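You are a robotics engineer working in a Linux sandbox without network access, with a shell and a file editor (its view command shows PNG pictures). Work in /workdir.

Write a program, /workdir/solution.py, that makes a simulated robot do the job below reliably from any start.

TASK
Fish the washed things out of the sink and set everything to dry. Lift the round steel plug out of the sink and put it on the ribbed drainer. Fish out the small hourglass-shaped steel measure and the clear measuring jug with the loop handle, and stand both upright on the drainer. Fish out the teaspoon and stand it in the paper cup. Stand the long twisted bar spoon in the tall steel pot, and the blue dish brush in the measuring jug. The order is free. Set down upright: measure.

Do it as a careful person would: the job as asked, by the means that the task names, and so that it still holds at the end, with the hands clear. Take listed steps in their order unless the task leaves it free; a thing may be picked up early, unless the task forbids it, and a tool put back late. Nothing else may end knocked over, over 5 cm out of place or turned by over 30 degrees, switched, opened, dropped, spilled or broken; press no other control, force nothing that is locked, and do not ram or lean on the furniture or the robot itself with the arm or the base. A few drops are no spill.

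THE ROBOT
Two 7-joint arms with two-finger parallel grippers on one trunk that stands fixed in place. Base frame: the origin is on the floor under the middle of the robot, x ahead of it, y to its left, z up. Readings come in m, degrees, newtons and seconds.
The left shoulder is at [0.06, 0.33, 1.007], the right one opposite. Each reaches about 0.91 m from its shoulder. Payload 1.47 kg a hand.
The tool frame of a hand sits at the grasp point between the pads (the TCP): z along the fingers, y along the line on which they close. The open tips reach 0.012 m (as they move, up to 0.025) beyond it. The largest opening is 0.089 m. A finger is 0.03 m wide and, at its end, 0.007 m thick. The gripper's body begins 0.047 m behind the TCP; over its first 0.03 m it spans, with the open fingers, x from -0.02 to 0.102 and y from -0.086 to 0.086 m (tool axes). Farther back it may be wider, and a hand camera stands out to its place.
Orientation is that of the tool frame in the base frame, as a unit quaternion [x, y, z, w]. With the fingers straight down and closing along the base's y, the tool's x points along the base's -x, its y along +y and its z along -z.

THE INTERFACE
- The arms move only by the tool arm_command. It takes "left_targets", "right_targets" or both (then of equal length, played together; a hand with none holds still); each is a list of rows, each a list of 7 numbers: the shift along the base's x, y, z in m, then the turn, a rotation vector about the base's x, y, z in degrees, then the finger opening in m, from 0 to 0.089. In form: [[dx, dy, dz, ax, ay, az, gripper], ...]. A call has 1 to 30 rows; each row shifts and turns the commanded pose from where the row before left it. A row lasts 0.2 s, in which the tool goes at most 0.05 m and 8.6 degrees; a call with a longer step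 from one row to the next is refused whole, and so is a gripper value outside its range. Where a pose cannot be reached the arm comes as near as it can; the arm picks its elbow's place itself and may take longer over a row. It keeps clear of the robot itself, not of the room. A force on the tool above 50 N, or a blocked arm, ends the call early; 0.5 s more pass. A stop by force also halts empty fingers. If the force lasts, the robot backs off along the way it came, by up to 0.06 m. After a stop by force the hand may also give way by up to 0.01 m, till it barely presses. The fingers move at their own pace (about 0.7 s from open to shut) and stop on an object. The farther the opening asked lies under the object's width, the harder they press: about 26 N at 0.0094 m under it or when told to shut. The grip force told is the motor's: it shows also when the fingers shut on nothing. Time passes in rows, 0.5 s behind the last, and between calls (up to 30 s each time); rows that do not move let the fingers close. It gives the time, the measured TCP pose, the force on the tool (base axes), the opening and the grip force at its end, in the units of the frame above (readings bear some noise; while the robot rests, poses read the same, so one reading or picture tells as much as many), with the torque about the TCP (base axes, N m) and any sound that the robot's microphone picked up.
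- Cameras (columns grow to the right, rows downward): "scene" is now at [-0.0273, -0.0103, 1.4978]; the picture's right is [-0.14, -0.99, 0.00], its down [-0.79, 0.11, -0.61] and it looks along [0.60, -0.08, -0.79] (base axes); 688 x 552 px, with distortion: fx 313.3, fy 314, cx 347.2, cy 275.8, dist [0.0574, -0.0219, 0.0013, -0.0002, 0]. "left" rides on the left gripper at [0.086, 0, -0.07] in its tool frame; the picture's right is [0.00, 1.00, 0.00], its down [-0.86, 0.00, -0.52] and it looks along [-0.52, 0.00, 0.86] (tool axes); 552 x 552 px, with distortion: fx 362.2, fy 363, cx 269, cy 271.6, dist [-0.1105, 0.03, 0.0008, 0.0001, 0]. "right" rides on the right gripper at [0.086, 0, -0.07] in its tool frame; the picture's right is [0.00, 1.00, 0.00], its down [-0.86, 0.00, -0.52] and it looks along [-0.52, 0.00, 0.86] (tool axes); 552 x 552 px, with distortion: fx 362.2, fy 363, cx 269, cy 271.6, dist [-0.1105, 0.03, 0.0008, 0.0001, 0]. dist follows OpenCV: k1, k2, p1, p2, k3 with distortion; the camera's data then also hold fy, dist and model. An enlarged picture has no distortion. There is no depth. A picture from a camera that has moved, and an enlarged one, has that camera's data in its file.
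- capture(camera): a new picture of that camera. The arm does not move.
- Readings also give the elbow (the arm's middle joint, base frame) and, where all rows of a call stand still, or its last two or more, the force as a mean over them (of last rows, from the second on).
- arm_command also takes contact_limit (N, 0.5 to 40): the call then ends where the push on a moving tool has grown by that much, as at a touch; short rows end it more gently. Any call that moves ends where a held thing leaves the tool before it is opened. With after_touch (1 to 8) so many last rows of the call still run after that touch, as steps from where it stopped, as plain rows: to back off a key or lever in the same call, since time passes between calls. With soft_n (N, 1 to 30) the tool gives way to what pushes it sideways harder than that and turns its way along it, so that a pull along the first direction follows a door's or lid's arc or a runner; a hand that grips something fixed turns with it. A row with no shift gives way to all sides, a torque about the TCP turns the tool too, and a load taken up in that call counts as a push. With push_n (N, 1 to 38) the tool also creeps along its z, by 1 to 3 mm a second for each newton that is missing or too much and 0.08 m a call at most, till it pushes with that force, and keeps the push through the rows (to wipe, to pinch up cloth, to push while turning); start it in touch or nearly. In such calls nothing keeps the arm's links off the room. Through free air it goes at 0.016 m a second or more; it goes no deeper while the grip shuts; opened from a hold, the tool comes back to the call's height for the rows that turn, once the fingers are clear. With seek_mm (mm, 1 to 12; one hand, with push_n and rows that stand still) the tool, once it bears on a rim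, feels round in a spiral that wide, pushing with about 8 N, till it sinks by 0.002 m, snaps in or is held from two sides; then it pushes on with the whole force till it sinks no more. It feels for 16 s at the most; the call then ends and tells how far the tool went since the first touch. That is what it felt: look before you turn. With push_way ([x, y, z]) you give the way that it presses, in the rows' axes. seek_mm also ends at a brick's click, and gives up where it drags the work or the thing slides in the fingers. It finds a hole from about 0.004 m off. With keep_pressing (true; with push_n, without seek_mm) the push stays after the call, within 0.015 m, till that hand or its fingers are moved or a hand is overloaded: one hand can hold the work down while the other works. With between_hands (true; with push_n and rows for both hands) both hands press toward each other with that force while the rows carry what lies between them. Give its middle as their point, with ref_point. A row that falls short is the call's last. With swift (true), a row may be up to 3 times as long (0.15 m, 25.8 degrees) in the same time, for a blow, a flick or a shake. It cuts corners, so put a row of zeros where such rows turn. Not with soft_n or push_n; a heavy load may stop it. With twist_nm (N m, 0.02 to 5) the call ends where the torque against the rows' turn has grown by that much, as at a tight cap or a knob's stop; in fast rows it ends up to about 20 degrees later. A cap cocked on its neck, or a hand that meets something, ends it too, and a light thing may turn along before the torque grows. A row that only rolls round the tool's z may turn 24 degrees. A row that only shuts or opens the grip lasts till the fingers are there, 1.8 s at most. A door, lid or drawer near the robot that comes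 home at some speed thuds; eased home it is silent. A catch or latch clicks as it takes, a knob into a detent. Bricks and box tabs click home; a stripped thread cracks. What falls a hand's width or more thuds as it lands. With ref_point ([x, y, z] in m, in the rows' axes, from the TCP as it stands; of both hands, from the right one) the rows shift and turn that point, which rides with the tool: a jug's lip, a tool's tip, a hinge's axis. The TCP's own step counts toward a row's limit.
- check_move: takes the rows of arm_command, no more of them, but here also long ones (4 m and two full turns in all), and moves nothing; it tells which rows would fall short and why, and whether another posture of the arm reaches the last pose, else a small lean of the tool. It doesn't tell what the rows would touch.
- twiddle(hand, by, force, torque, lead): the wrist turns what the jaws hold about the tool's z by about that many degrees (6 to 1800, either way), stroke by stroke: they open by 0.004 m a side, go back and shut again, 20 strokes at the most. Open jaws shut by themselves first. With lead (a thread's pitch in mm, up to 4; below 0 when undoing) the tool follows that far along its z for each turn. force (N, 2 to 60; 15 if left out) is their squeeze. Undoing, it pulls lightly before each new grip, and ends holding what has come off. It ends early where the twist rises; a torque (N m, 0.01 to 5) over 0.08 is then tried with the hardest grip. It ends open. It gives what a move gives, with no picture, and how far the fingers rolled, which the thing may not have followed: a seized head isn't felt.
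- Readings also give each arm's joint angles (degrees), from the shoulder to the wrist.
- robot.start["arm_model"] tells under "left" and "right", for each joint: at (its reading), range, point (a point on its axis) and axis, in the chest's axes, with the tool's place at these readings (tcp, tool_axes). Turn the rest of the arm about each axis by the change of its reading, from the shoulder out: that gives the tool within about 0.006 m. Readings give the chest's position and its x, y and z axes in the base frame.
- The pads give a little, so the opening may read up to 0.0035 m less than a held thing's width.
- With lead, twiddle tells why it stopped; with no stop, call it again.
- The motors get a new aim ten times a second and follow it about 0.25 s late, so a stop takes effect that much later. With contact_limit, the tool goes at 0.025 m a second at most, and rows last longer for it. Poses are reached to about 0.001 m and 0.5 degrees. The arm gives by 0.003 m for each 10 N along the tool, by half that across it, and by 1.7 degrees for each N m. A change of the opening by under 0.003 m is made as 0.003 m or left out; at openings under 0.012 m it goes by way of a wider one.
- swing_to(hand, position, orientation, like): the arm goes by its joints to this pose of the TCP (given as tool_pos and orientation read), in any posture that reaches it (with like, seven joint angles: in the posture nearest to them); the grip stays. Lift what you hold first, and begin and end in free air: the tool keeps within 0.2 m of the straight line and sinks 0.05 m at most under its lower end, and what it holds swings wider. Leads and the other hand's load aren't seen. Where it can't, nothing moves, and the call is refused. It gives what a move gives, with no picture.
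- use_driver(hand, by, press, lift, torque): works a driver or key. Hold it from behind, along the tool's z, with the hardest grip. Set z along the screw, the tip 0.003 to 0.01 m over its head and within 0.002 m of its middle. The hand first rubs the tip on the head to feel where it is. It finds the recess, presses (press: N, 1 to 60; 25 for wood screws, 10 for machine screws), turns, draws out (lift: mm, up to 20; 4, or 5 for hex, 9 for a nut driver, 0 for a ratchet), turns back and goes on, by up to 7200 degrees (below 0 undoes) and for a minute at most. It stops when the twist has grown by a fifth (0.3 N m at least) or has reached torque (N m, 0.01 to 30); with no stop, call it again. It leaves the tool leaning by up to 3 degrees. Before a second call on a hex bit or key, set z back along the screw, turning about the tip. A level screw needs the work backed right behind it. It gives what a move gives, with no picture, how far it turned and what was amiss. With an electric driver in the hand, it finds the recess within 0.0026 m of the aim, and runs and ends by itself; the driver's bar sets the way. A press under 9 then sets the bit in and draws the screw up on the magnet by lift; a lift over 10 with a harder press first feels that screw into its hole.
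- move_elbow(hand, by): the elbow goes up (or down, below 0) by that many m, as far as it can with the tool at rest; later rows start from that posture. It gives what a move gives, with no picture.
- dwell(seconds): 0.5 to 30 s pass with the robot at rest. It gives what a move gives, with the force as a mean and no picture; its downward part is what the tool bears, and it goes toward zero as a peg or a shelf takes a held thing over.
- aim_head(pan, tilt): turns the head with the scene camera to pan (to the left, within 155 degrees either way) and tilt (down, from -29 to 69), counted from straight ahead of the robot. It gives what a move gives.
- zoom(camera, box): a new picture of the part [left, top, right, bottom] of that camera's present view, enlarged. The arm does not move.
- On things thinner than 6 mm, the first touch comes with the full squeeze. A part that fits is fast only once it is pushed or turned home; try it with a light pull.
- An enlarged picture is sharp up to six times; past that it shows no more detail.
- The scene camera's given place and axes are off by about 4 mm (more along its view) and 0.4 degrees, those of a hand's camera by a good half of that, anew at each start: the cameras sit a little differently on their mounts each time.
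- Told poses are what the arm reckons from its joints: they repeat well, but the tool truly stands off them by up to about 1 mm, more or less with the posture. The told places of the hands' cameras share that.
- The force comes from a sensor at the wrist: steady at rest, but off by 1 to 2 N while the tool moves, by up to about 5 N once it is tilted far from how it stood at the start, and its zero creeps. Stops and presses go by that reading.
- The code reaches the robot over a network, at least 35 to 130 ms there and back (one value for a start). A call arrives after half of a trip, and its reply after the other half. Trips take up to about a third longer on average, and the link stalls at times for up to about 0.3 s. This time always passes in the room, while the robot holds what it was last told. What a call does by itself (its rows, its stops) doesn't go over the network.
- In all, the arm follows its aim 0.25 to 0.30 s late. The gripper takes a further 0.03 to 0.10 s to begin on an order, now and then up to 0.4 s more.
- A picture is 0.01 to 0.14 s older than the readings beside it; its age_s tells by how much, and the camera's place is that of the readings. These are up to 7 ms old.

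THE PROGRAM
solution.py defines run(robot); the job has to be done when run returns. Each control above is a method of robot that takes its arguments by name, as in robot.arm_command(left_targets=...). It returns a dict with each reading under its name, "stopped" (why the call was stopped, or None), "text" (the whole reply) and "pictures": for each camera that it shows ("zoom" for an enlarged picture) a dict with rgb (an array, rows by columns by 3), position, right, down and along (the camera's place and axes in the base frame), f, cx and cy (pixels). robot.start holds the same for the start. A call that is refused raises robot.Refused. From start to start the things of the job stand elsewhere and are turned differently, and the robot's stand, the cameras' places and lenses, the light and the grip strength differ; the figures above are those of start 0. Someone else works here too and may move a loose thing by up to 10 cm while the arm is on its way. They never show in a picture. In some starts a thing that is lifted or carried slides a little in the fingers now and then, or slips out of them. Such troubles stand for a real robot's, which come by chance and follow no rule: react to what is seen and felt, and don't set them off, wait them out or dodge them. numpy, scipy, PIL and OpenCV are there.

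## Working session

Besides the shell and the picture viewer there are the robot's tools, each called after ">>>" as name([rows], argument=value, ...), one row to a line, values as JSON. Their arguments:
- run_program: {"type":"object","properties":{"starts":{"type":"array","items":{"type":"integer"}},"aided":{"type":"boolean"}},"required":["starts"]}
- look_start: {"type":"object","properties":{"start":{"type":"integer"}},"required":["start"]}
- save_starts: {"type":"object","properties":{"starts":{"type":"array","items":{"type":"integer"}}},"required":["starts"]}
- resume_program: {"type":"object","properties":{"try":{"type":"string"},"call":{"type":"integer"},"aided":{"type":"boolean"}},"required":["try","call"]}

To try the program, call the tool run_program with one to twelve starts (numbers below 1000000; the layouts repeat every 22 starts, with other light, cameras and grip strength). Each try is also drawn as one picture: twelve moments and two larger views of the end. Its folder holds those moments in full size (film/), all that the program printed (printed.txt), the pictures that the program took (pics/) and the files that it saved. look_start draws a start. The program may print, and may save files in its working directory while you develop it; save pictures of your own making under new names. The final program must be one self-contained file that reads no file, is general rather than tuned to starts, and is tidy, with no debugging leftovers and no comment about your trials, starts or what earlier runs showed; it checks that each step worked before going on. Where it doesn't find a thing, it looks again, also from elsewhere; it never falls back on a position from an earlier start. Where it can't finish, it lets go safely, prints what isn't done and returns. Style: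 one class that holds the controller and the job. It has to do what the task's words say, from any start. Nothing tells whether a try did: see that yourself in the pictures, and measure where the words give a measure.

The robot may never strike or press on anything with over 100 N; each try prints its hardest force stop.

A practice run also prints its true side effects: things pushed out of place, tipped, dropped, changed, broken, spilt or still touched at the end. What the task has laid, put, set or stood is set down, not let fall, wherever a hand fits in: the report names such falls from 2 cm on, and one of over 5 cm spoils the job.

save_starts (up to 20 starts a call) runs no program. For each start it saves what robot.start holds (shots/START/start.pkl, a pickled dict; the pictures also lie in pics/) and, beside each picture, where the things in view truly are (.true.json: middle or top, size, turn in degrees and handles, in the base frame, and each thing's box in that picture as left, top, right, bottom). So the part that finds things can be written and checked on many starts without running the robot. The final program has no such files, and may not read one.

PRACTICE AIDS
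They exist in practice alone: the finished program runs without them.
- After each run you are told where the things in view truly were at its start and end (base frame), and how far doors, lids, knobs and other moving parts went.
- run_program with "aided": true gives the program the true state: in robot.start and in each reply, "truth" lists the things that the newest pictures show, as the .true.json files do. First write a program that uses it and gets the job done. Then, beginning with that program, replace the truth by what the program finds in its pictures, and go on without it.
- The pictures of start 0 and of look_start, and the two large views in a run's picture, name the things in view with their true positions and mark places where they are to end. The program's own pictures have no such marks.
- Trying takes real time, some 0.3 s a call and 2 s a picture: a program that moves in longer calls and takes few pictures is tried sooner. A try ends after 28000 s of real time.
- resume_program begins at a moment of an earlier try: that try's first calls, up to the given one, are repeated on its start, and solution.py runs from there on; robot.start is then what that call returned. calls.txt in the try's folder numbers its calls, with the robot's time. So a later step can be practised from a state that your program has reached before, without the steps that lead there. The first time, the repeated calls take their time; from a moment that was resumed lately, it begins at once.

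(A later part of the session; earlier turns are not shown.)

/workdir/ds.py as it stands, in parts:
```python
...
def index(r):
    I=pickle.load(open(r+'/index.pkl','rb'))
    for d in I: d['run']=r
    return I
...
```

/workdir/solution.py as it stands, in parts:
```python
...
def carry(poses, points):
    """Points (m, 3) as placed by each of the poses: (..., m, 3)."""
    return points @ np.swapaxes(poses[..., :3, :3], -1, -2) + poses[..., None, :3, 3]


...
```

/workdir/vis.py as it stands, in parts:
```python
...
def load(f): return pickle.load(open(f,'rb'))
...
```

```bash
cd /workdir && grep -v "pic \|sight \|swing " runs/020_start66/log.txt | tail -150 | cut -c1-200
```

```text
 108.1 == plan plug end right 4.4 1s real 369
 118.4       follow plug  n2 s 0.88 shift 0.6 err [0 0 0] tilt 0/0 was [1 0 0] tilt 0/0
 120.2       follow plug  n2 s 0.76 shift 0.2 err [0 0 0] tilt 0/0 was [0 0 0] tilt 0/0
 122.7    reached [-0.7 -1.3 -0.7] tool tilt 0
 124.1    width plug 0.0208 25.9
 125.9 == put plug
 133.7    width plug 0.0208 26.1
 133.7       follow plug held n2 s 0.58 shift 2.9 err [ 1 -1  1] tilt 1/0 was [ 1  0 -2] tilt 0/0
 133.7       follow brush  n2 s 0.37 shift 4.1 err [-6 -1 -1] tilt 0/0 was [-2  0 -1] tilt 0/0
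 145.2     stop arm_command stopped in row 7 (right hand): the force on the tool changed by as much as was asked; the commanded pose now lies on the row's line, as far along as the tool got None [[0.0
 145.2    short [0.5 0.8 3.3] w 0.0208
 150.0       follow plug  n2 s 0.95 shift 1.2 err [-1 -1  0] tilt 0/0 was [ 0 -2  0] tilt 0/0
 150.0 == plan brush end left 0.6 1s real 511
 162.3       follow plug  n2 s 0.32 shift 5.0 err [ 0 -6  0] tilt 0/0 was [-1 -1  0] tilt 0/0
 162.3       follow brush  n2 s 0.88 shift 0.5 err [-2  0 -1] tilt 0/0 was [-2  0 -1] tilt 0/0
 164.8       follow brush  n2 s 0.74 shift 1.2 err [-2  0 -1] tilt 0/0 was [-2  0 -1] tilt 0/0
 167.3    reached [ 0.8  0.6 -0.8] tool tilt 4
 168.7    width brush 0.025 25.7
 170.5 == put brush
 176.8    width brush 0.025 25.3
 176.8       follow brush held n2 s 0.82 shift 1.6 err [-1  0 -1] tilt 66/66 was [ 0 -1 -1] tilt 66/66
 176.8       follow cup  n2 s 0.21 shift 1.2 err [ 0 -1  0] tilt 0/0 was [-1  0  0] tilt 0/0
 176.8       follow jug  n2 s 1.01 shift 1.2 err [-2 -1  0] tilt 0/0 was [-2 -1  0] tilt 0/0
 190.9     stop arm_command stopped in row 14 (left hand): the force on the tool changed by as much as was asked; the commanded pose now lies on the row's line, as far along as the tool got None [[-0.
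 190.9    short [ 0.1  0.3 -3.4] w 0.025
 194.3       follow jug  n2 s 0.90 shift 0.4 err [-2 -2  0] tilt 0/0 was [-2 -2  0] tilt 0/0
 194.3       standing brush n2 s 1.13 err [-1 -3  3] tilt 66/65
 194.3 == plan bar spoon end left 1.4 1s real 648
 203.3       follow bar spoon  n2 s 1.12 shift 1.3 err [-1  0 -1] tilt 0/0 was [-2 -1 -1] tilt 0/0
 205.3       follow bar spoon  n2 s 1.11 shift 0.6 err [-1  0 -1] tilt 0/0 was [-1  0 -1] tilt 0/0
 209.0     stop arm_command stopped in row 5 (left hand): the force on the tool changed by as much as was asked; the commanded pose now lies on the row's line, as far along as the tool got None [[-0.2
 209.0    short [0.6 0.7 4.3] w 0.032
 209.0    reached [0.6 0.7 4.3] tool tilt 18
 210.2    width bar spoon 0.0 21.0
 211.6 !! setback reach bar spoon : the grip missed the bar spoon
 211.6    tools [array([0.376, 0.009, 0.927]), array([ 0.284, -0.486,  1.328])] [0.032, 0.0365] None
 219.2 == search {'bar spoon'}
 235.8       standing bar spoon n3 s 0.42 err [137 -77 145] tilt 98/0
 235.8    locate bar spoon [-2  0 -1] tilt 0/0  
 235.8 == plan bar spoon end right 1.6 1s real 744
 251.6       follow cup  n2 s 0.21 shift 10.1 err [ 1 10  0] tilt 0/0 was [-1  0  0] tilt 0/0
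 251.6       follow bar spoon  n2 s 1.02 shift 1.1 err [-1 -1 -1] tilt 0/0 was [-2  0 -1] tilt 0/0
 253.9       follow bar spoon  n2 s 1.08 shift 0.4 err [-1 -1 -1] tilt 0/0 was [-1 -1 -1] tilt 0/0
 257.7     stop arm_command stopped in row 6 (right hand): the force on the tool changed by as much as was asked; the commanded pose now lies on the row's line, as far along as the tool got None [[0.0
 257.7    short [-0.2  0.3  4.3] w 0.0317
 257.7    reached [-0.2  0.3  4.3] tool tilt 4
 259.1    width bar spoon 0.0 21.1
 260.5 !! setback reach bar spoon : the grip missed the bar spoon
 260.5    tools [array([0.284, 0.486, 1.328]), array([0.376, 0.002, 0.925])] [0.0883, 0.032] None
 268.1 == search {'bar spoon'}
 284.1       standing bar spoon n3 s 0.42 err [  69 -103  125] tilt 82/0
 284.1    locate bar spoon [-2  0 -1] tilt 0/0  
 284.1 == plan bar spoon end left 2.1 1s real 847
 293.1       follow bar spoon  n2 s 1.06 shift 0.7 err [-1  0 -1] tilt 0/0 was [-2  0 -1] tilt 0/0
 295.2       follow bar spoon  n2 s 1.12 shift 0.5 err [-1 -1 -1] tilt 0/0 was [-1  0 -1] tilt 0/0
 299.0     stop arm_command stopped in row 6 (left hand): the force on the tool changed by as much as was asked; the commanded pose now lies on the row's line, as far along as the tool got None [[0.2,
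 299.0    short [0.6 0.1 4. ] w 0.0323
 299.0    reached [0.6 0.1 4. ] tool tilt 4
 300.4    width bar spoon 0.0 19.8
 301.8 !! setback reach bar spoon : the grip missed the bar spoon
 301.8    tools [array([0.376, 0.002, 0.925]), array([ 0.284, -0.486,  1.327])] [0.032, 0.0883] None
 309.4 == search {'bar spoon'}
 327.7       standing bar spoon n3 s 0.42 err [  64 -105  137] tilt 78/0
 327.7    locate bar spoon [-2 -1 -1] tilt 0/0  
 327.7 == plan bar spoon end left 1.9 1s real 936
 336.0       follow bar spoon  n2 s 1.06 shift 0.9 err [-1 -1 -1] tilt 0/0 was [-2 -1 -1] tilt 0/0
 338.1       follow bar spoon  n2 s 1.10 shift 0.5 err [-1  0 -1] tilt 0/0 was [-1 -1 -1] tilt 0/0
 341.8     stop arm_command stopped in row 5 (left hand): the force on the tool changed by as much as was asked; the commanded pose now lies on the row's line, as far along as the tool got None [[-0.2
 341.8    short [-0.2 -0.1  4.3] w 0.0317
 341.8    reached [-0.2 -0.1  4.3] tool tilt 4
 343.2    width bar spoon 0.0 21.7
 344.6 !! setback reach bar spoon : the grip missed the bar spoon
 344.6    tools [array([0.375, 0.002, 0.925]), array([ 0.284, -0.486,  1.328])] [0.032, 0.0883] None
 352.4 == search {'bar spoon'}
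 370.0       standing bar spoon n3 s 0.42 err [ 70 -67 131] tilt 82/0
 370.0    locate bar spoon [-2  0 -1] tilt 0/0  
 370.0 == plan bar spoon end right 2.0 1s real 1017
 385.6       follow bar spoon  n2 s 1.03 shift 1.9 err [-1 -1 -1] tilt 0/0 was [-2  0 -1] tilt 0/0
 387.6       follow bar spoon  n2 s 1.11 shift 0.2 err [-1 -1 -1] tilt 0/0 was [-1 -1 -1] tilt 0/0
 391.3     stop arm_command stopped in row 5 (right hand): the force on the tool changed by as much as was asked; the commanded pose now lies on the row's line, as far along as the tool got None [[-0.
 391.3    short [ 0.3 -0.4  4.6] w 0.0323
 391.3    reached [ 0.3 -0.4  4.6] tool tilt 15
 392.7    width bar spoon 0.0 21.4
 394.1 !! setback reach bar spoon : the grip missed the bar spoon
 394.1    tools [array([0.284, 0.486, 1.328]), array([0.377, 0.016, 0.927])] [0.089, 0.032] None
 401.7 == search {'bar spoon'}
 418.0       standing bar spoon n3 s 0.41 err [  75 -108  147] tilt 94/0
 418.0    locate bar spoon [-2 -1 -1] tilt 0/0  
 418.0 == plan bar spoon end right 2.0 1s real 1112
 432.2       follow cup  n2 s 0.25 shift 21.2 err [ -2 -21   0] tilt 0/0 was [-1  0  0] tilt 0/0
 432.2       follow bar spoon  n2 s 1.01 shift 1.1 err [-1 -1 -1] tilt 0/0 was [-2 -1 -1] tilt 0/0
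 435.5       follow bar spoon  n2 s 1.07 shift 0.2 err [-1 -1 -1] tilt 0/0 was [-1 -1 -1] tilt 0/0
 439.3     stop arm_command stopped in row 6 (right hand): the force on the tool changed by as much as was asked; the commanded pose now lies on the row's line, as far along as the tool got None [[0.0
 439.3    short [ 0.3 -0.1  4.5] w 0.0317
 439.3    reached [ 0.3 -0.1  4.5] tool tilt 4
 440.6    width bar spoon 0.0 21.5
 442.2 !! setback reach bar spoon : the grip missed the bar spoon
 442.2    tools [array([0.284, 0.486, 1.328]), array([0.376, 0.002, 0.925])] [0.089, 0.032] None
 449.8 == search {'bar spoon'}
 469.0       standing bar spoon n3 s 0.45 err [  66 -103  132] tilt 80/0
 469.0    locate bar spoon [ 1 38 -1] tilt 0/0  
 469.0 == plan bar spoon end right 1.2 1s real 1197
 482.3       follow pot  n2 s 0.37 shift 3.0 err [ 2 -1  0] tilt 0/0 was [-1 -1  0] tilt 0/0
 482.3       follow cup  n2 s 0.21 shift 6.2 err [-4 -6  0] tilt 0/0 was [-1  0  0] tilt 0/0
 482.3       follow bar spoon  n2 s 0.57 shift 2.2 err [ 1 40 -1] tilt 0/0 was [ 1 38 -1] tilt 0/0
 484.9       follow bar spoon  n2 s 0.54 shift 0.7 err [ 2 41 -1] tilt 0/0 was [ 1 40 -1] tilt 0/0
 488.5     stop arm_command stopped in row 5 (right hand): the force on the tool changed by as much as was asked; the commanded pose now lies on the row's line, as far along as the tool got None [[-0.
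 488.5    short [ 0.5 -0.1  4.8] w 0.032
 488.5    reached [ 0.5 -0.1  4.8] tool tilt 15
 489.7    width bar spoon 0.0 19.8
 491.1 !! setback reach bar spoon : the grip missed the bar spoon
 491.1    tools [array([0.283, 0.488, 1.328]), array([0.38 , 0.058, 0.928])] [0.089, 0.032] None
 498.7 == search {'bar spoon'}
 512.9       standing bar spoon n3 s 0.41 err [139 -79 145] tilt 80/0
 512.9    locate bar spoon [ -4 -22  -1] tilt 0/0  
 512.9 == plan teaspoon stopover right 5.6 7s real 1284
 530.3       follow teaspoon  n2 s 0.90 shift 1.5 err [-1 -1  0] tilt 0/0 was [0 0 0] tilt 0/0
 532.0       follow teaspoon  n2 s 0.91 shift 0.9 err [-1 -1  0] tilt 0/0 was [-1 -1  0] tilt 0/0
 536.5     stop arm_command stopped in row 9 (right hand): the force on the tool changed by as much as was asked; the commanded pose now lies on the row's line, as far along as the tool got None [[0.0
 536.5    short [0.5 0.7 0.2] w 0.0323
 536.5    reached [0.5 0.7 0.2] tool tilt 15
 537.9    width teaspoon 0.008 25.6
 539.7 == put teaspoon
 550.2    width teaspoon 0.008 25.6
 550.2       follow teaspoon held n2 s 0.74 shift 4.4 err [ 2  0 -1] tilt 3/1 was [1 0 0] tilt 0/1
 557.7     stop arm_command stopped in row 11 (right hand): the force on the tool changed by as much as was asked; the commanded pose now lies on the row's line, as far along as the tool got None [[-0
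 557.7    short [-0.3  0.5 -2.6] w 0.008
 561.5       follow teaspoon  n2 s 0.83 shift 0.4 err [1 0 0] tilt 0/0 was [ 2 -1  0] tilt 0/0
 561.5 == plan teaspoon end right 2.2 1s real 1390
 568.4       follow teaspoon  n2 s 0.49 shift 1.0 err [0 0 0] tilt 0/0 was [1 0 0] tilt 0/0
 570.1       follow teaspoon  n2 s 0.52 shift 0.9 err [ 0 -1  0] tilt 0/0 was [0 0 0] tilt 0/0
 574.5     stop arm_command stopped in row 8 (right hand): the force on the tool changed by as much as was asked; the commanded pose now lies on the row's line, as far along as the tool got None [[-0.
 574.5    short [-0.  -0.1  0.4] w 0.032
 574.5    reached [-0.  -0.1  0.4] tool tilt 30
 575.9    width teaspoon 0.0083 26.1
 577.7 == put teaspoon
 582.3    width teaspoon 0.0083 26.4
 582.3       follow teaspoon held n2 s 0.67 shift 5.2 err [ 3  0 -4] tilt 70/68 was [ 1 -1 -1] tilt 68/68
 582.3       follow cup  n2 s 0.74 shift 1.6 err [-3  0  0] tilt 0/0 was [-1  0  0] tilt 0/0
 582.3       follow bar spoon  n2 s 0.36 shift 5.1 err [ -7 -26  -1] tilt 0/0 was [ -4 -22  -1] tilt 0/0
 582.3       standing bar spoon n2 s 0.54 err [120 -90 144] tilt 95/0
 594.1    short [-0.1  0.4 -2.1] w 0.0083
 597.7       follow cup  n2 s 0.75 shift 1.6 err [-2 -1  0] tilt 0/0 was [-4 -1  0] tilt 0/0
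 597.7       standing teaspoon n2 s 0.88 err [ 3  3 -3] tilt 70/64
 603.4       follow measure  n2 s 0.84 shift 0.6 err [-1  0  0] tilt 0/0 was [-1  0  0] tilt 0/0
 603.4       follow plug  n2 s 1.09 shift 1.3 err [-2 -1  0] tilt 0/0 was [-1 -1  0] tilt 0/0
 603.4       follow jug  n2 s 0.98 shift 0.9 err [-2 -1  0] tilt 0/0 was [-2 -2  0] tilt 0/0
 603.4       standing brush n2 s 1.11 err [-2 -1  1] tilt 61/65
 603.4       standing teaspoon n2 s 0.82 err [ 5  1 -1] tilt 72/64
 606.3 S jug:er mea:er plu:er bru:el bar:el S bar:er S bar:el S bar:el S bar:er S bar:er S bar:er S tea:sr tea:er real 1485
```

```bash
cd /workdir && cat > /tmp/q.py <<'E'
import sys,pickle,numpy as np
sys.path.insert(0,'/workdir')
from solution import *
np.set_printoptions(precision=4,suppress=True,linewidth=200)
for r in ['020_start66','020_start60','020_start69']:
    ix=pickle.load(open(f'runs/{r}/index.pkl','rb'))
    for e in ix:
        if e['tag']=='reach bar spoon' and e['cam']!='scene':
            L=np.linalg.inv(e['sink'])@e['things']['bar spoon']
            print(r,e['n'],carry(L,np.array([[-0.138,0,0],[-0.045,0,0],[0.124,0,0]]))[:,:2].ravel(), e['T']['sink'][:2,3], e['sink'][:2,3])
E
python /tmp/q.py; grep -n "bar spoon\|short" runs/020_start60/log.txt | grep -v "sight\|follow" | cut -c1-200; cat mont.py
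```

```text
020_start66 41 [-0.262  -0.2003 -0.2541 -0.1077 -0.2397  0.0607] [0.631 0.12 ] [0.6295 0.1197]
020_start66 43 [-0.2618 -0.1991 -0.2538 -0.1064 -0.2391  0.0619] [0.631 0.12 ] [0.6295 0.1197]
020_start66 51 [-0.2622 -0.1997 -0.2543 -0.1071 -0.2399  0.0613] [0.631 0.12 ] [0.6295 0.1197]
020_start66 53 [-0.2612 -0.2002 -0.2533 -0.1076 -0.2389  0.0608] [0.631 0.12 ] [0.6295 0.1197]
020_start66 61 [-0.2619 -0.1995 -0.2541 -0.1068 -0.2398  0.0616] [0.631 0.12 ] [0.6295 0.1197]
020_start66 63 [-0.2614 -0.1998 -0.2535 -0.1071 -0.2391  0.0613] [0.631 0.12 ] [0.6295 0.1197]
020_start66 71 [-0.2622 -0.2005 -0.2545 -0.1078 -0.2404  0.0606] [0.631 0.12 ] [0.6295 0.1197]
020_start66 73 [-0.2617 -0.2001 -0.2538 -0.1074 -0.2395  0.061 ] [0.631 0.12 ] [0.6295 0.1197]
020_start66 81 [-0.2625 -0.1994 -0.2546 -0.1067 -0.2403  0.0616] [0.631 0.12 ] [0.6295 0.1197]
020_start66 83 [-0.2614 -0.2009 -0.2535 -0.1082 -0.2392  0.0602] [0.631 0.12 ] [0.6295 0.1197]
020_start66 91 [-0.2623 -0.2    -0.2545 -0.1074 -0.2402  0.061 ] [0.631 0.12 ] [0.6295 0.1197]
020_start66 93 [-0.2613 -0.2005 -0.2535 -0.1078 -0.2393  0.0606] [0.631 0.12 ] [0.6295 0.1197]
020_start66 101 [-0.2617 -0.1608 -0.2521 -0.0683 -0.2349  0.0998] [0.631 0.12 ] [0.6295 0.1197]
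020_start66 103 [-0.2608 -0.1588 -0.2516 -0.0662 -0.2348  0.1019] [0.631 0.12 ] [0.6295 0.1197]
020_start60 15 [-0.254   0.1128 -0.2513  0.0198 -0.2465 -0.1491] [0.631 0.22 ] [0.6309 0.2198]
020_start60 17 [-0.2555  0.1132 -0.2522  0.0203 -0.2463 -0.1486] [0.631 0.22 ] [0.6309 0.2198]
020_start60 25 [-0.2535  0.1132 -0.251   0.0203 -0.2464 -0.1487] [0.631 0.22 ] [0.6309 0.2198]
020_start60 27 [-0.2534  0.1126 -0.2509  0.0196 -0.2464 -0.1493] [0.631 0.22 ] [0.6309 0.2198]
020_start60 35 [-0.2531  0.1135 -0.2507  0.0205 -0.2465 -0.1484] [0.631 0.22 ] [0.6309 0.2198]
020_start60 37 [-0.2529  0.1124 -0.2506  0.0194 -0.2463 -0.1495] [0.631 0.22 ] [0.6309 0.2198]
020_start60 45 [-0.2345  0.0488 -0.2333 -0.0442 -0.2312 -0.2132] [0.631 0.22 ] [0.6309 0.2198]
020_start60 47 [-0.2343  0.0472 -0.2334 -0.0458 -0.2315 -0.2148] [0.631 0.22 ] [0.6309 0.2198]
020_start69 42 [-0.2379  0.1167 -0.2409  0.0238 -0.2464 -0.1452] [0.681 0.37 ] [0.6797 0.3704]
020_start69 44 [-0.2364  0.1171 -0.2397  0.0242 -0.2457 -0.1447] [0.681 0.37 ] [0.6797 0.3704]
020_start69 52 [-0.215   0.1939 -0.2191  0.101  -0.2265 -0.0679] [0.681 0.37 ] [0.6797 0.3704]
020_start69 54 [-0.2138  0.1957 -0.2179  0.1028 -0.2253 -0.066 ] [0.681 0.37 ] [0.6797 0.3704]
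4:   8.4 == search {'plug', 'measure', 'brush', 'teaspoon', 'cup', 'jug', 'bar spoon', 'pot'}
38:  22.1    locate bar spoon [ 0  0 -1] tilt 0/0  
60:  62.4    short [-0.2 -0.3  0.2] w 0.0412
64:  65.9 == plan bar spoon end left 0.7 2s real 211
74:  82.5    short [0.6 0.4 4.8] w 0.0316
76:  83.9    width bar spoon 0.0 23.2
77:  85.3 !! setback reach bar spoon : the grip missed the bar spoon
79:  93.0 == search {'bar spoon'}
93: 110.4       standing bar spoon n3 s 0.47 err [115 -93 140] tilt 76/0
95: 110.4    locate bar spoon [ 0  0 -1] tilt 0/0  
96: 110.4 == plan bar spoon end left 1.0 2s real 339
105: 124.7    short [0.9 0.  4.6] w 0.0324
107: 126.1    width bar spoon 0.0 20.3
108: 127.2 !! setback reach bar spoon : the grip missed the bar spoon
110: 135.0 == search {'bar spoon'}
124: 151.5       standing bar spoon n3 s 0.47 err [106 -90 138] tilt 77/0
126: 151.5    locate bar spoon [ 0  0 -1] tilt 0/0  
127: 151.5 == plan bar spoon end left 0.8 2s real 444
132: 162.5 !! MOVED bar spoon in reach bar spoon [0.381, 0.195, 0.899] -88.0 0 -> [0.389, 0.162, 0.899] -88.0 0
134: 162.5 !! MOVED bar spoon in reach bar spoon [0.389, 0.162, 0.899] -88.0 0 -> [0.392, 0.149, 0.899] -88.0 0
137: 162.5       standing bar spoon n2 s 0.51 err [ 74 -28 142] tilt 84/0
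140: 167.1    short [0.8 0.8 4.3] w 0.0324
142: 168.5    width bar spoon 0.0 22.8
143: 169.9 !! setback reach bar spoon : the grip missed the bar spoon
145: 178.3 == search {'bar spoon'}
159: 193.2       standing bar spoon n3 s 0.50 err [ 80 -27 134] tilt 79/0
161: 193.2    locate bar spoon [ 0  1 -1] tilt 0/0  
162: 193.2 == plan bar spoon end left 1.0 1s real 546
171: 209.6    short [-0.1  0.3  0.6] w 0.032
173: 211.0    width bar spoon 0.004 26.0
174: 212.8 == put bar spoon
178: 223.1    width bar spoon 0.004 25.6
182: 234.0    short [ 1.  -0.5  2.7] w 0.004
186: 237.6       standing bar spoon n2 s 1.19 err [-1 -3  1] tilt 64/67
206: 267.2    short [-2.  -3.4 -2.7] w 0.02
208: 273.3    short [-0.5  1.2  4. ] w 0.02
209: 275.9    short [  7.4  -2.4 -43.2] w 0.036
210: 275.9 !! setback put plug : the right arm fell short
212: 278.6    short [  4.5  -3.7 -35.5] w 0.036
213: 278.6 !! setback put plug : the right arm fell short
235: 318.0    short [ 0.4 -1.  -1.3] w 0.006
247: 341.0    short [-1.5 -2.5  1.1] w 0.04
259: 362.2    short [ 3.1 -1.   0.4] w 0.0056
261: 365.4    short [-0.6  0.5  1.4] w 0.0056
262: 368.8    short [ 0.8 -0.6 -9.9] w 0.022
263: 368.8 !! setback put jug : the left arm fell short
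284: 405.8    short [-0.2 -0.4 -6.9] w 0.0248
299: 432.4    short [-0.2  0.1  0.5] w 0.032
315: 459.7    short [-0.1  0.6 -1.9] w 0.0075
328: 481.9    short [-0.7  0.3 -0.1] w 0.0324
372: 538.2       standing bar spoon n2 s 1.15 err [ 0 -1  1] tilt 63/67
import sys,cv2,numpy as np
def mont(files,out,cols,scale=1.0,labels=None):
    ims=[cv2.imread(f) if isinstance(f,str) else f for f in files]
    ims=[cv2.resize(i,None,fx=scale,fy=scale,interpolation=cv2.INTER_AREA if scale<1 else cv2.INTER_CUBIC) for i in ims]
    h=max(i.shape[0] for i in ims); w=max(i.shape[1] for i in ims)
    rows=(len(ims)+cols-1)//cols
    M=np.zeros((rows*h,cols*w,3),np.uint8)
    for k,i in enumerate(ims):
        if i.ndim==2: i=cv2.cvtColor(i,cv2.COLOR_GRAY2BGR)
        i=i.copy()
        l=labels[k] if labels else (files[k][-28:] if isinstance(files[k],str) else str(k))
        cv2.putText(i,str(l),(3,14),cv2.FONT_HERSHEY_SIMPLEX,0.45,(0,255,255),1,cv2.LINE_AA)
        M[k//cols*h:k//cols*h+i.shape[0],k%cols*w:k%cols*w+i.shape[1]]=i
    cv2.imwrite(out,M)
if __name__=='__main__':
    mont(sys.argv[4:],sys.argv[1],int(sys.argv[2]),float(sys.argv[3]))
```

```bash
cd /workdir && python mont.py v/a.png 3 1 runs/020_start66/d041.png runs/020_start66/d043.png runs/020_start66/d044.png runs/020_start60/d015.png runs/020_start60/d017.png runs/020_start60/d047.png; sed -n 195,290p runs/020_start60/log.txt | cut -c1-260 | grep -v "sight"
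```

```text
 251.8       follow plug  n2 s 0.82 shift 0.3 err [0 1 0] tilt 0/0 was [0 1 0] tilt 0/0
 254.2    reached [ 0.1  1.1 -0.2] tool tilt 15
 255.6    width plug 0.0204 28.5
 257.4 == put plug
 265.4     swing right 8.0s to [0.46  0.268 0.994]
 265.4     pic 57 right
 265.4     pic 58 scene
 265.4    width plug 0.02 28.0
 265.4       follow plug held n2 s 0.82 shift 3.1 err [ 0 -1  1] tilt 5/4 was [0 0 3] tilt 0/4
 265.4       follow pot  n2 s 0.46 shift 3.4 err [2 1 0] tilt 0/0 was [-2  0  0] tilt 0/0
 265.4       follow brush  n2 s 0.48 shift 5.8 err [ 6  2 -1] tilt 0/5 was [ 2  0 -1] tilt 0/5
 267.2    short [-2.  -3.4 -2.7] w 0.02
 273.3     stop arm_command stopped in row 6 (right hand): the force on the tool changed by as much as was asked; the commanded pose now lies on the row's line, as far along as the tool got None [[-0.3, -0.4, -0.1], [-0.4, 0.1, 0.4]]
 273.3    short [-0.5  1.2  4. ] w 0.02
 275.9    short [  7.4  -2.4 -43.2] w 0.036
 275.9 !! setback put plug : the right arm fell short
 275.9    tools [array([0.283, 0.486, 1.328]), array([0.456, 0.269, 0.967])] [0.0227, 0.036] None
 278.6    short [  4.5  -3.7 -35.5] w 0.036
 278.6 !! setback put plug : the right arm fell short
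 278.6    tools [array([0.283, 0.486, 1.328]), array([0.453, 0.268, 0.975])] [0.0227, 0.036] None
 278.6 == plan jug stopover right 5.8 8s real 760
 294.9     swing right 8.5s to [ 0.696 -0.393  0.836]
 294.9 !! MOVED plug in reach jug [0.456, 0.269, 0.964] 37.0 4 -> [0.455, 0.272, 0.908] 36.0 0
 294.9     pic 59 right
 294.9     pic 60 scene
 294.9       follow jug  n2 s 0.89 shift 0.8 err [-1  0  0] tilt 0/0 was [-1  0  0] tilt 0/0
 296.7     pic 61 right
 296.7     pic 62 scene
 296.7       follow jug  n2 s 0.86 shift 1.2 err [-2  0  0] tilt 0/0 was [-1  0  0] tilt 0/0
 299.0    reached [ 0.   0.6 -0.1] tool tilt 4
 300.4    width jug 0.006 27.4
 302.2 == put jug
 309.5     swing right 7.3s to [ 0.683 -0.226  0.806]
 309.5     pic 63 right
 309.5     pic 64 scene
 309.5    width jug 0.006 27.6
 309.5       follow jug held n2 s 0.87 shift 2.3 err [-1 -1 -1] tilt 0/1 was [ 0 -1  0] tilt 0/1
 309.5       follow teaspoon  n2 s 0.26 shift 5.5 err [-1 -4  0] tilt 0/0 was [0 0 0] tilt 0/0
 318.0     stop arm_command stopped in row 11 (right hand): the force on the tool changed by as much as was asked; the commanded pose now lies on the row's line, as far along as the tool got None [[-0.5, -0.4, 0.0], [-0.5, 0.1, -1.2]]
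 318.0    short [ 0.4 -1.  -1.3] w 0.006
 321.6     pic 65 right
 321.6     pic 66 scene
 321.6       follow jug  n2 s 0.92 shift 2.9 err [-1  1  0] tilt 0/0 was [-1  0  0] tilt 0/0
 321.6 == plan jug end left 2.3 2s real 869
 329.1     swing right 7.5s to [ 0.284 -0.486  1.327]
 337.5     swing left 7.2s to [ 0.606 -0.142  0.835]
 337.5     pic 67 left
 337.5     pic 68 scene
 337.5       follow jug  n2 s 0.88 shift 1.1 err [-1  0  0] tilt 0/0 was [-1  1  0] tilt 0/0
 337.5       follow teaspoon  n2 s 0.21 shift 2.5 err [2 1 0] tilt 0/0 was [0 0 0] tilt 0/0
 341.0    short [-1.5 -2.5  1.1] w 0.04
 341.0     pic 69 left
 341.0     pic 70 scene
 341.0       follow jug  n2 s 0.86 shift 1.0 err [-1  0  0] tilt 0/0 was [-1  0  0] tilt 0/0
 343.5    reached [-0.6 -0.6 -0.1] tool tilt 4
 344.9    width jug 0.006 27.4
 346.9 == put jug
 357.3     swing left 10.4s to [0.71  0.351 1.084]
 357.3     pic 71 left
 357.3     pic 72 scene
 357.3    width jug 0.0056 27.1
 357.3       follow jug held n2 s 0.82 shift 5.6 err [-2 -2  2] tilt 0/1 was [-2 -2  7] tilt 0/1
 362.2    short [ 3.1 -1.   0.4] w 0.0056
 365.4     stop arm_command stopped in row 8 (left hand): the force on the tool changed by as much as was asked; the commanded pose now lies on the row's line, as far along as the tool got None [[-0.5, 0.7, -0.1], [0.0, 0.1, -0.2]]
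 365.4    short [-0.6  0.5  1.4] w 0.0056
 368.8    short [ 0.8 -0.6 -9.9] w 0.022
 368.8 !! setback put jug : the left arm fell short
 368.8    tools [array([0.708, 0.353, 1.09 ]), array([ 0.284, -0.486,  1.328])] [0.022, 0.022] None
 372.0 == plan brush end left 0.4 1s real 985
 378.3     swing left 3.7s to [0.534 0.322 1.012]
 378.3 !! MOVED jug in reach brush [0.744, 0.315, 1.021] -152.0 1 -> [0.745, 0.314, 0.967] -152.0 0
 378.3     pic 73 left
 378.3     pic 74 scene
 378.3       follow brush  n2 s 0.78 shift 2.8 err [ 0 -3 -1] tilt 0/5 was [ 2  0 -1] tilt 0/5
 380.2     pic 75 left
 380.2     pic 76 scene
 380.2       follow brush  n2 s 0.76 shift 0.8 err [ 0 -3 -1] tilt 0/5 was [ 0 -3 -1] tilt 0/5
 382.4    reached [-0.1  0.8 -0.3] tool tilt 15
 383.8    width brush 0.0252 28.2
 385.6 == put brush
 391.5     swing left 5.9s to [0.804 0.32  1.26 ]
 391.5     pic 77 left
 391.5     pic 78 scene
 391.5    width brush 0.0248 27.4
 391.5       follow brush held n2 s 0.59 shift 7.8 err [ 4  1 -1] tilt 68/66 was [1 1 2] tilt 66/66
 391.5       follow jug  n2 s 1.05 shift 4.0 err [ 0 -2  0] tilt 0/0 was [-2 -2  0] tilt 0/0
 405.8     stop arm_command stopped in row 18 (left hand): the force on the tool changed by as much as was asked; the commanded pose now lies on the row's line, as far along as the tool got None [[-0.1, -1.0, 1.3], [0.1, -0.1, 0.1]]
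 405.8    short [-0.2 -0.4 -6.9] w 0.0248
 409.4     pic 79 left
 409.4     pic 80 scene
 409.4       follow jug  n2 s 1.14 shift 0.4 err [ 0 -2  0] tilt 0/0 was [ 0 -2  0] tilt 0/0
 409.4       standing brush n2 s 1.15 err [ 3  1 -1] tilt 63/61
 409.4 == plan teaspoon stopover right 6.5 6s real 1080
 421.3     swing left 11.9s to [0.284 0.486 1.328]
```

View /workdir/v/a.png

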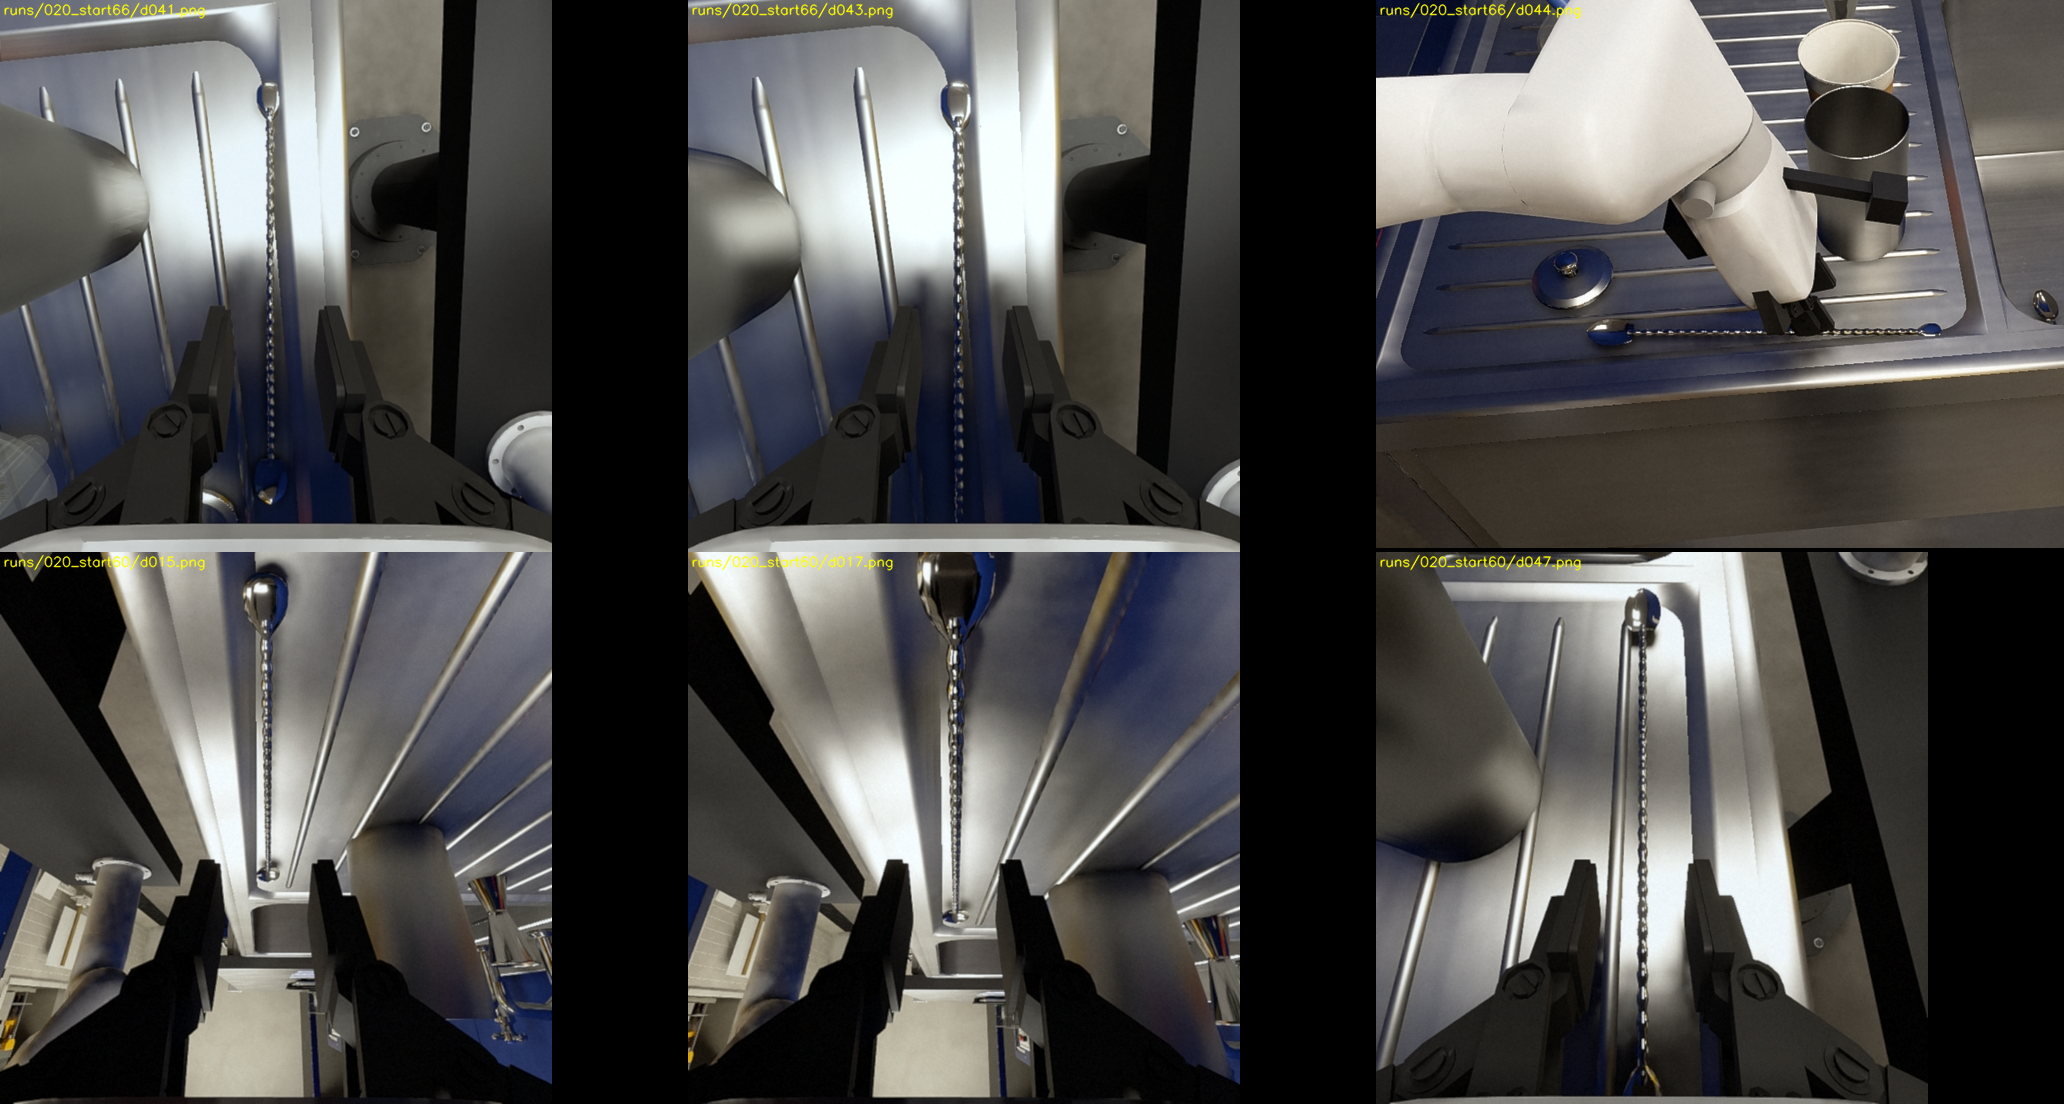

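```bash
cd /workdir && grep -B12 -A6 "fell short" runs/020_start63/log.txt | cut -c1-220; cat > /tmp/q.py <<'E'
import sys,pickle,numpy as np
for r,ns in [('020_start60',(57,71)),]:
    ix=pickle.load(open(f'/workdir/runs/{r}/index.pkl','rb'))
    for n in ns:
        e=ix[n]; h=e['cam']; print(r,n,e['state'][h+'_joint angles'],e['state'][h+'_tool_pos'])
E
python /tmp/q.py; ls runs/020_start60; grep -n "short\|reach" runs/020_start60/calls.txt | head; sed -n 1,5p runs/020_start60/calls.txt | cut -c1-300
```

```text
 416.4     swing left 5.1s to [ 0.468 -0.199  0.734]
 416.4     pic 79 left
 416.4     pic 80 scene
 416.4       follow teaspoon  n2 s 0.72 shift 1.3 err [-2  0  0] tilt 0/18 was [-2 -1  0] tilt 0/18
 419.0     pic 81 left
 419.0     pic 82 scene
 419.0       follow teaspoon  n2 s 0.69 shift 0.8 err [-2  0  0] tilt 0/18 was [-2  0  0] tilt 0/18
 423.7     stop arm_command stopped in row 9 (left hand): the force on the tool changed by as much as was asked; the commanded pose now lies on the row's line, as far along as the tool got None [[-0.2, 0.6, 1.0], [-0.1, 
 423.7    short [-0.2 -0.2  0. ] w 0.0319
 423.7    reached [-0.2 -0.2  0. ] tool tilt 4
 425.3    width teaspoon 0.0031 24.8
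 427.2    short [-2.7  3.2 -7.1] w 0.0031
 427.2 !! setback reach teaspoon : the left arm fell short
 427.2    tools [array([ 0.46 , -0.2  ,  0.692]), array([ 0.284, -0.486,  1.328])] [0.0031, 0.0888] None
 428.8    width teaspoon 0.0031 25.0
 429.7 == put teaspoon
 437.7     swing left 8.0s to [0.563 0.309 1.167]
 437.7     pic 83 left
 437.7     pic 84 scene
020_start60 57 [59.7, 56.5, 3.5, 30.1, -16.6, 86.1, -118.7] [0.4602, 0.2685, 0.9942]
020_start60 71 [-0.9, 45.9, -5.7, 31.0, 6.4, 100.6, -128.2] [0.7099, 0.3512, 1.0841]
calls.txt
d000.png
d001.png
d002.png
d003.png
d004.png
d005.png
d006.png
d007.png
d008.png
d009.png
d010.png
d011.png
d012.png
d013.png
d014.png
d015.png
d016.png
d017.png
d018.png
d019.png
d020.png
d021.png
d022.png
d023.png
d024.png
d025.png
d026.png
d027.png
d028.png
d029.png
d030.png
d031.png
d032.png
d033.png
d034.png
d035.png
d036.png
d037.png
d038.png
d039.png
d040.png
d041.png
d042.png
d043.png
d044.png
d045.png
d046.png
d047.png
d048.png
d049.png
d050.png
d051.png
d052.png
d053.png
d054.png
d055.png
d056.png
d057.png
d058.png
d059.png
d060.png
d061.png
d062.png
d063.png
d064.png
d065.png
d066.png
d067.png
d068.png
d069.png
d070.png
d071.png
d072.png
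d073.png
d074.png
d075.png
d076.png
d077.png
d078.png
d079.png
d080.png
d081.png
d082.png
d083.png
d084.png
d085.png
d086.png
d087.png
d088.png
d089.png
d090.png
d091.png
d092.png
d093.png
d094.png
d095.png
d096.png
d097.png
d098.png
d099.png
d100.png
d101.png
d102.png
d103.png
d104.png
film
film.png
index.pkl
log.txt
pics
printed.txt
solution.py
start.pkl
1 3.6 s swing_to
2 7.2 s swing_to
3 8.4 s aim_head
4 8.4 s zoom
5 8.8 s zoom
```

```bash
cd /workdir && grep -v "pic \|swing " runs/020_start69/log.txt | sed -n 20,400p | grep -n "==\|!!\|follow plug\|sight plug\|locate" | cut -c1-200
```

```text
1:  26.6    locate pot [-1  0  0] tilt 0/0 settled 
2:  26.6    locate measure [1 0 0] tilt 0/0  
3:  26.6    locate bar spoon [-2 -1 -1] tilt 0/0  
4:  26.6    locate cup [-1  0  0] tilt 0/0 settled 
5:  26.6    locate plug [1 1 0] tilt 0/0  
6:  26.6    locate teaspoon [1 1 0] tilt 0/0  
7:  26.6 == plan jug end right 4.2 1s real 85
12:  57.4 == put jug
18:  74.7 == plan measure end left 3.1 2s real 233
25:  97.9 == put measure
31: 118.8 == plan plug end left 4.7 1s real 376
32: 128.4       follow plug  n2 s 0.98 shift 3.0 err [-1 -1  0] tilt 0/0 was [1 1 0] tilt 0/0
33: 130.6 !! MOVED plug in reach plug [0.666, -0.131, 0.63] 94.0 0 -> [0.726, -0.138, 0.63] 95.0 0
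34: 130.6       follow plug  n2 s 0.47 shift 26.8 err [-51 -18   0] tilt 0/0 was [-61   6   0] tilt 0/0
35: 130.6 !! setback reach plug : not where expected: plug
37: 138.4 == search {'plug'}
38: 160.8       sight plug 0.617 3 1.14
39: 160.8       sight plug 0.895 3 0.73
40: 160.8    locate plug [2 0 0] tilt 0/0  
41: 160.8 == plan brush end left 0.2 1s real 505
46: 175.2 == put brush
55: 215.3 == plan bar spoon end left 0.4 0s real 672
63: 231.4 == put bar spoon
64: 233.9 !! setback put bar spoon : the left arm stopped: stopped (left hand): the held thing left the tool; the commanded pose is now the measured one
67: 238.4 == search {'bar spoon'}
71: 255.2    locate bar spoon [-2 -1 -1] tilt 0/0  
72: 255.2 == plan bar spoon end left 0.2 0s real 785
79: 273.1 == put bar spoon
88: 302.5 == plan plug stopover right 3.7 10s real 922
89: 319.0       follow plug  n2 s 1.02 shift 1.8 err [ 0 -1  0] tilt 0/0 was [2 0 0] tilt 0/0
90: 321.1       follow plug  n2 s 1.12 shift 0.3 err [ 0 -1  0] tilt 0/0 was [ 0 -1  0] tilt 0/0
93: 327.2 == put plug
95: 332.8       follow plug held n2 s 0.76 shift 0.9 err [ 0  0 -1] tilt 1/0 was [ 1 -1  0] tilt 0/0
98: 343.8       follow plug  n2 s 0.93 shift 0.3 err [ 0 -2  0] tilt 0/0 was [ 1 -2  0] tilt 0/0
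99: 343.8 == plan plug end left 0.4 2s real 1015
100: 359.2       follow plug  n2 s 0.99 shift 2.9 err [-2  0  0] tilt 0/0 was [ 0 -2  0] tilt 0/0
101: 361.2       follow plug  n2 s 0.86 shift 0.1 err [-2  0  0] tilt 0/0 was [-2  0  0] tilt 0/0
104: 367.8 == put plug
106: 374.0       follow plug held n2 s 0.73 shift 9.1 err [-3 -2  1] tilt 0/5 was [1 2 9] tilt 0/5
107: 374.0 !! slid plug 9 [-3 -2  1] tilt 0/5
109: 376.0       follow plug held n2 s 0.75 shift 2.1 err [-1 -1  2] tilt 2/6 was [-3 -1  2] tilt 0/6
112: 385.9       follow plug  n2 s 0.64 shift 0.6 err [-2 -2  0] tilt 0/0 was [-2 -2  0] tilt 0/0
113: 385.9 == plan teaspoon stopover right 11.1 3s real 1108
120: 409.0 == put teaspoon
127: 455.0 == plan teaspoon end left 2.7 1s real 1276
135: 479.6 !! setback reach teaspoon : the left arm stopped: stopped in row 5 (left hand): the held thing left the tool; the commanded pose is now the measured one
138: 484.5 == search {'teaspoon'}
142: 508.1    locate teaspoon [1 1 0] tilt 0/18  
143: 508.1 == plan teaspoon end left 2.8 1s real 1408
151: 527.4 !! setback reach teaspoon : the left arm stopped: stopped in row 6 (left hand): the held thing left the tool; the commanded pose is now the measured one
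154: 532.3 == search {'teaspoon'}
158: 558.6    locate teaspoon [1 1 0] tilt 0/13  
159: 558.6 == plan teaspoon end left 5.6 0s real 1520
166: 579.0 == put teaspoon
169: 589.2       follow plug  n2 s 0.39 shift 18.5 err [-19   6   0] tilt 0/0 was [-2 -2  0] tilt 0/0
170: 589.2       sight plug 0.895 2 0.83
171: 589.2 !! setback put teaspoon : not where expected: plug
174: 592.1 == put teaspoon
179: 611.0 !! setback put teaspoon : not where expected: teaspoon
181: 616.0 == search {'plug', 'teaspoon'}
182: 637.0       sight plug 0.617 3 0.51
183: 637.0       sight plug 0.895 3 0.91
187: 637.0    locate teaspoon [1 0 0] tilt 0/18  
188: 637.0    locate plug [-2  0  0] tilt 0/0 settled 
189: 637.0 == plan teaspoon end left 3.6 1s real 1685
197: 657.2 == put teaspoon
200: 662.9       follow plug  n2 s 0.37 shift 8.5 err [6 3 0] tilt 0/0 was [-2  0  0] tilt 0/0
201: 662.9       sight plug 0.895 2 0.86
202: 662.9 !! setback put teaspoon : not where expected: plug
205: 665.9 == put teaspoon
210: 685.7 !! setback put teaspoon : not where expected: teaspoon
212: 690.7 == search {'plug', 'teaspoon'}
213: 713.0       sight plug 0.617 3 0.56
214: 713.0       sight plug 0.895 3 0.87
218: 713.0    locate teaspoon [2 0 0] tilt 0/13  
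219: 713.0    locate plug [-2 -1  0] tilt 0/0 settled 
220: 713.0 == plan teaspoon end left 3.2 0s real 1851
222: 721.8 !! setback reach teaspoon : not where expected: teaspoon
224: 726.7 == search {'teaspoon'}
228: 746.4    locate teaspoon [1 1 0] tilt 0/13  
229: 746.4 == plan teaspoon end left 3.2 0s real 1922
238: 764.9 == put teaspoon
241: 772.8       follow plug  n2 s 0.30 shift 4.5 err [-4 -5  0] tilt 0/0 was [-2 -1  0] tilt 0/0
242: 772.8       sight plug 0.895 2 0.81
243: 772.8 !! setback put teaspoon : not where expected: plug
246: 775.8 == put teaspoon
251: 797.1 !! setback put teaspoon : not where expected: teaspoon
253: 802.0 == search {'plug', 'teaspoon'}
254: 825.1       sight plug 0.617 3 0.60
255: 825.1       sight plug 0.895 3 0.88
259: 825.1    locate teaspoon [2 1 0] tilt 0/18  
260: 825.1    locate plug [-2  0  0] tilt 0/0 settled 
262: 832.5       follow plug  n2 s 0.81 shift 0.3 err [-2  0  0] tilt 0/0 was [-2  0  0] tilt 0/0
```

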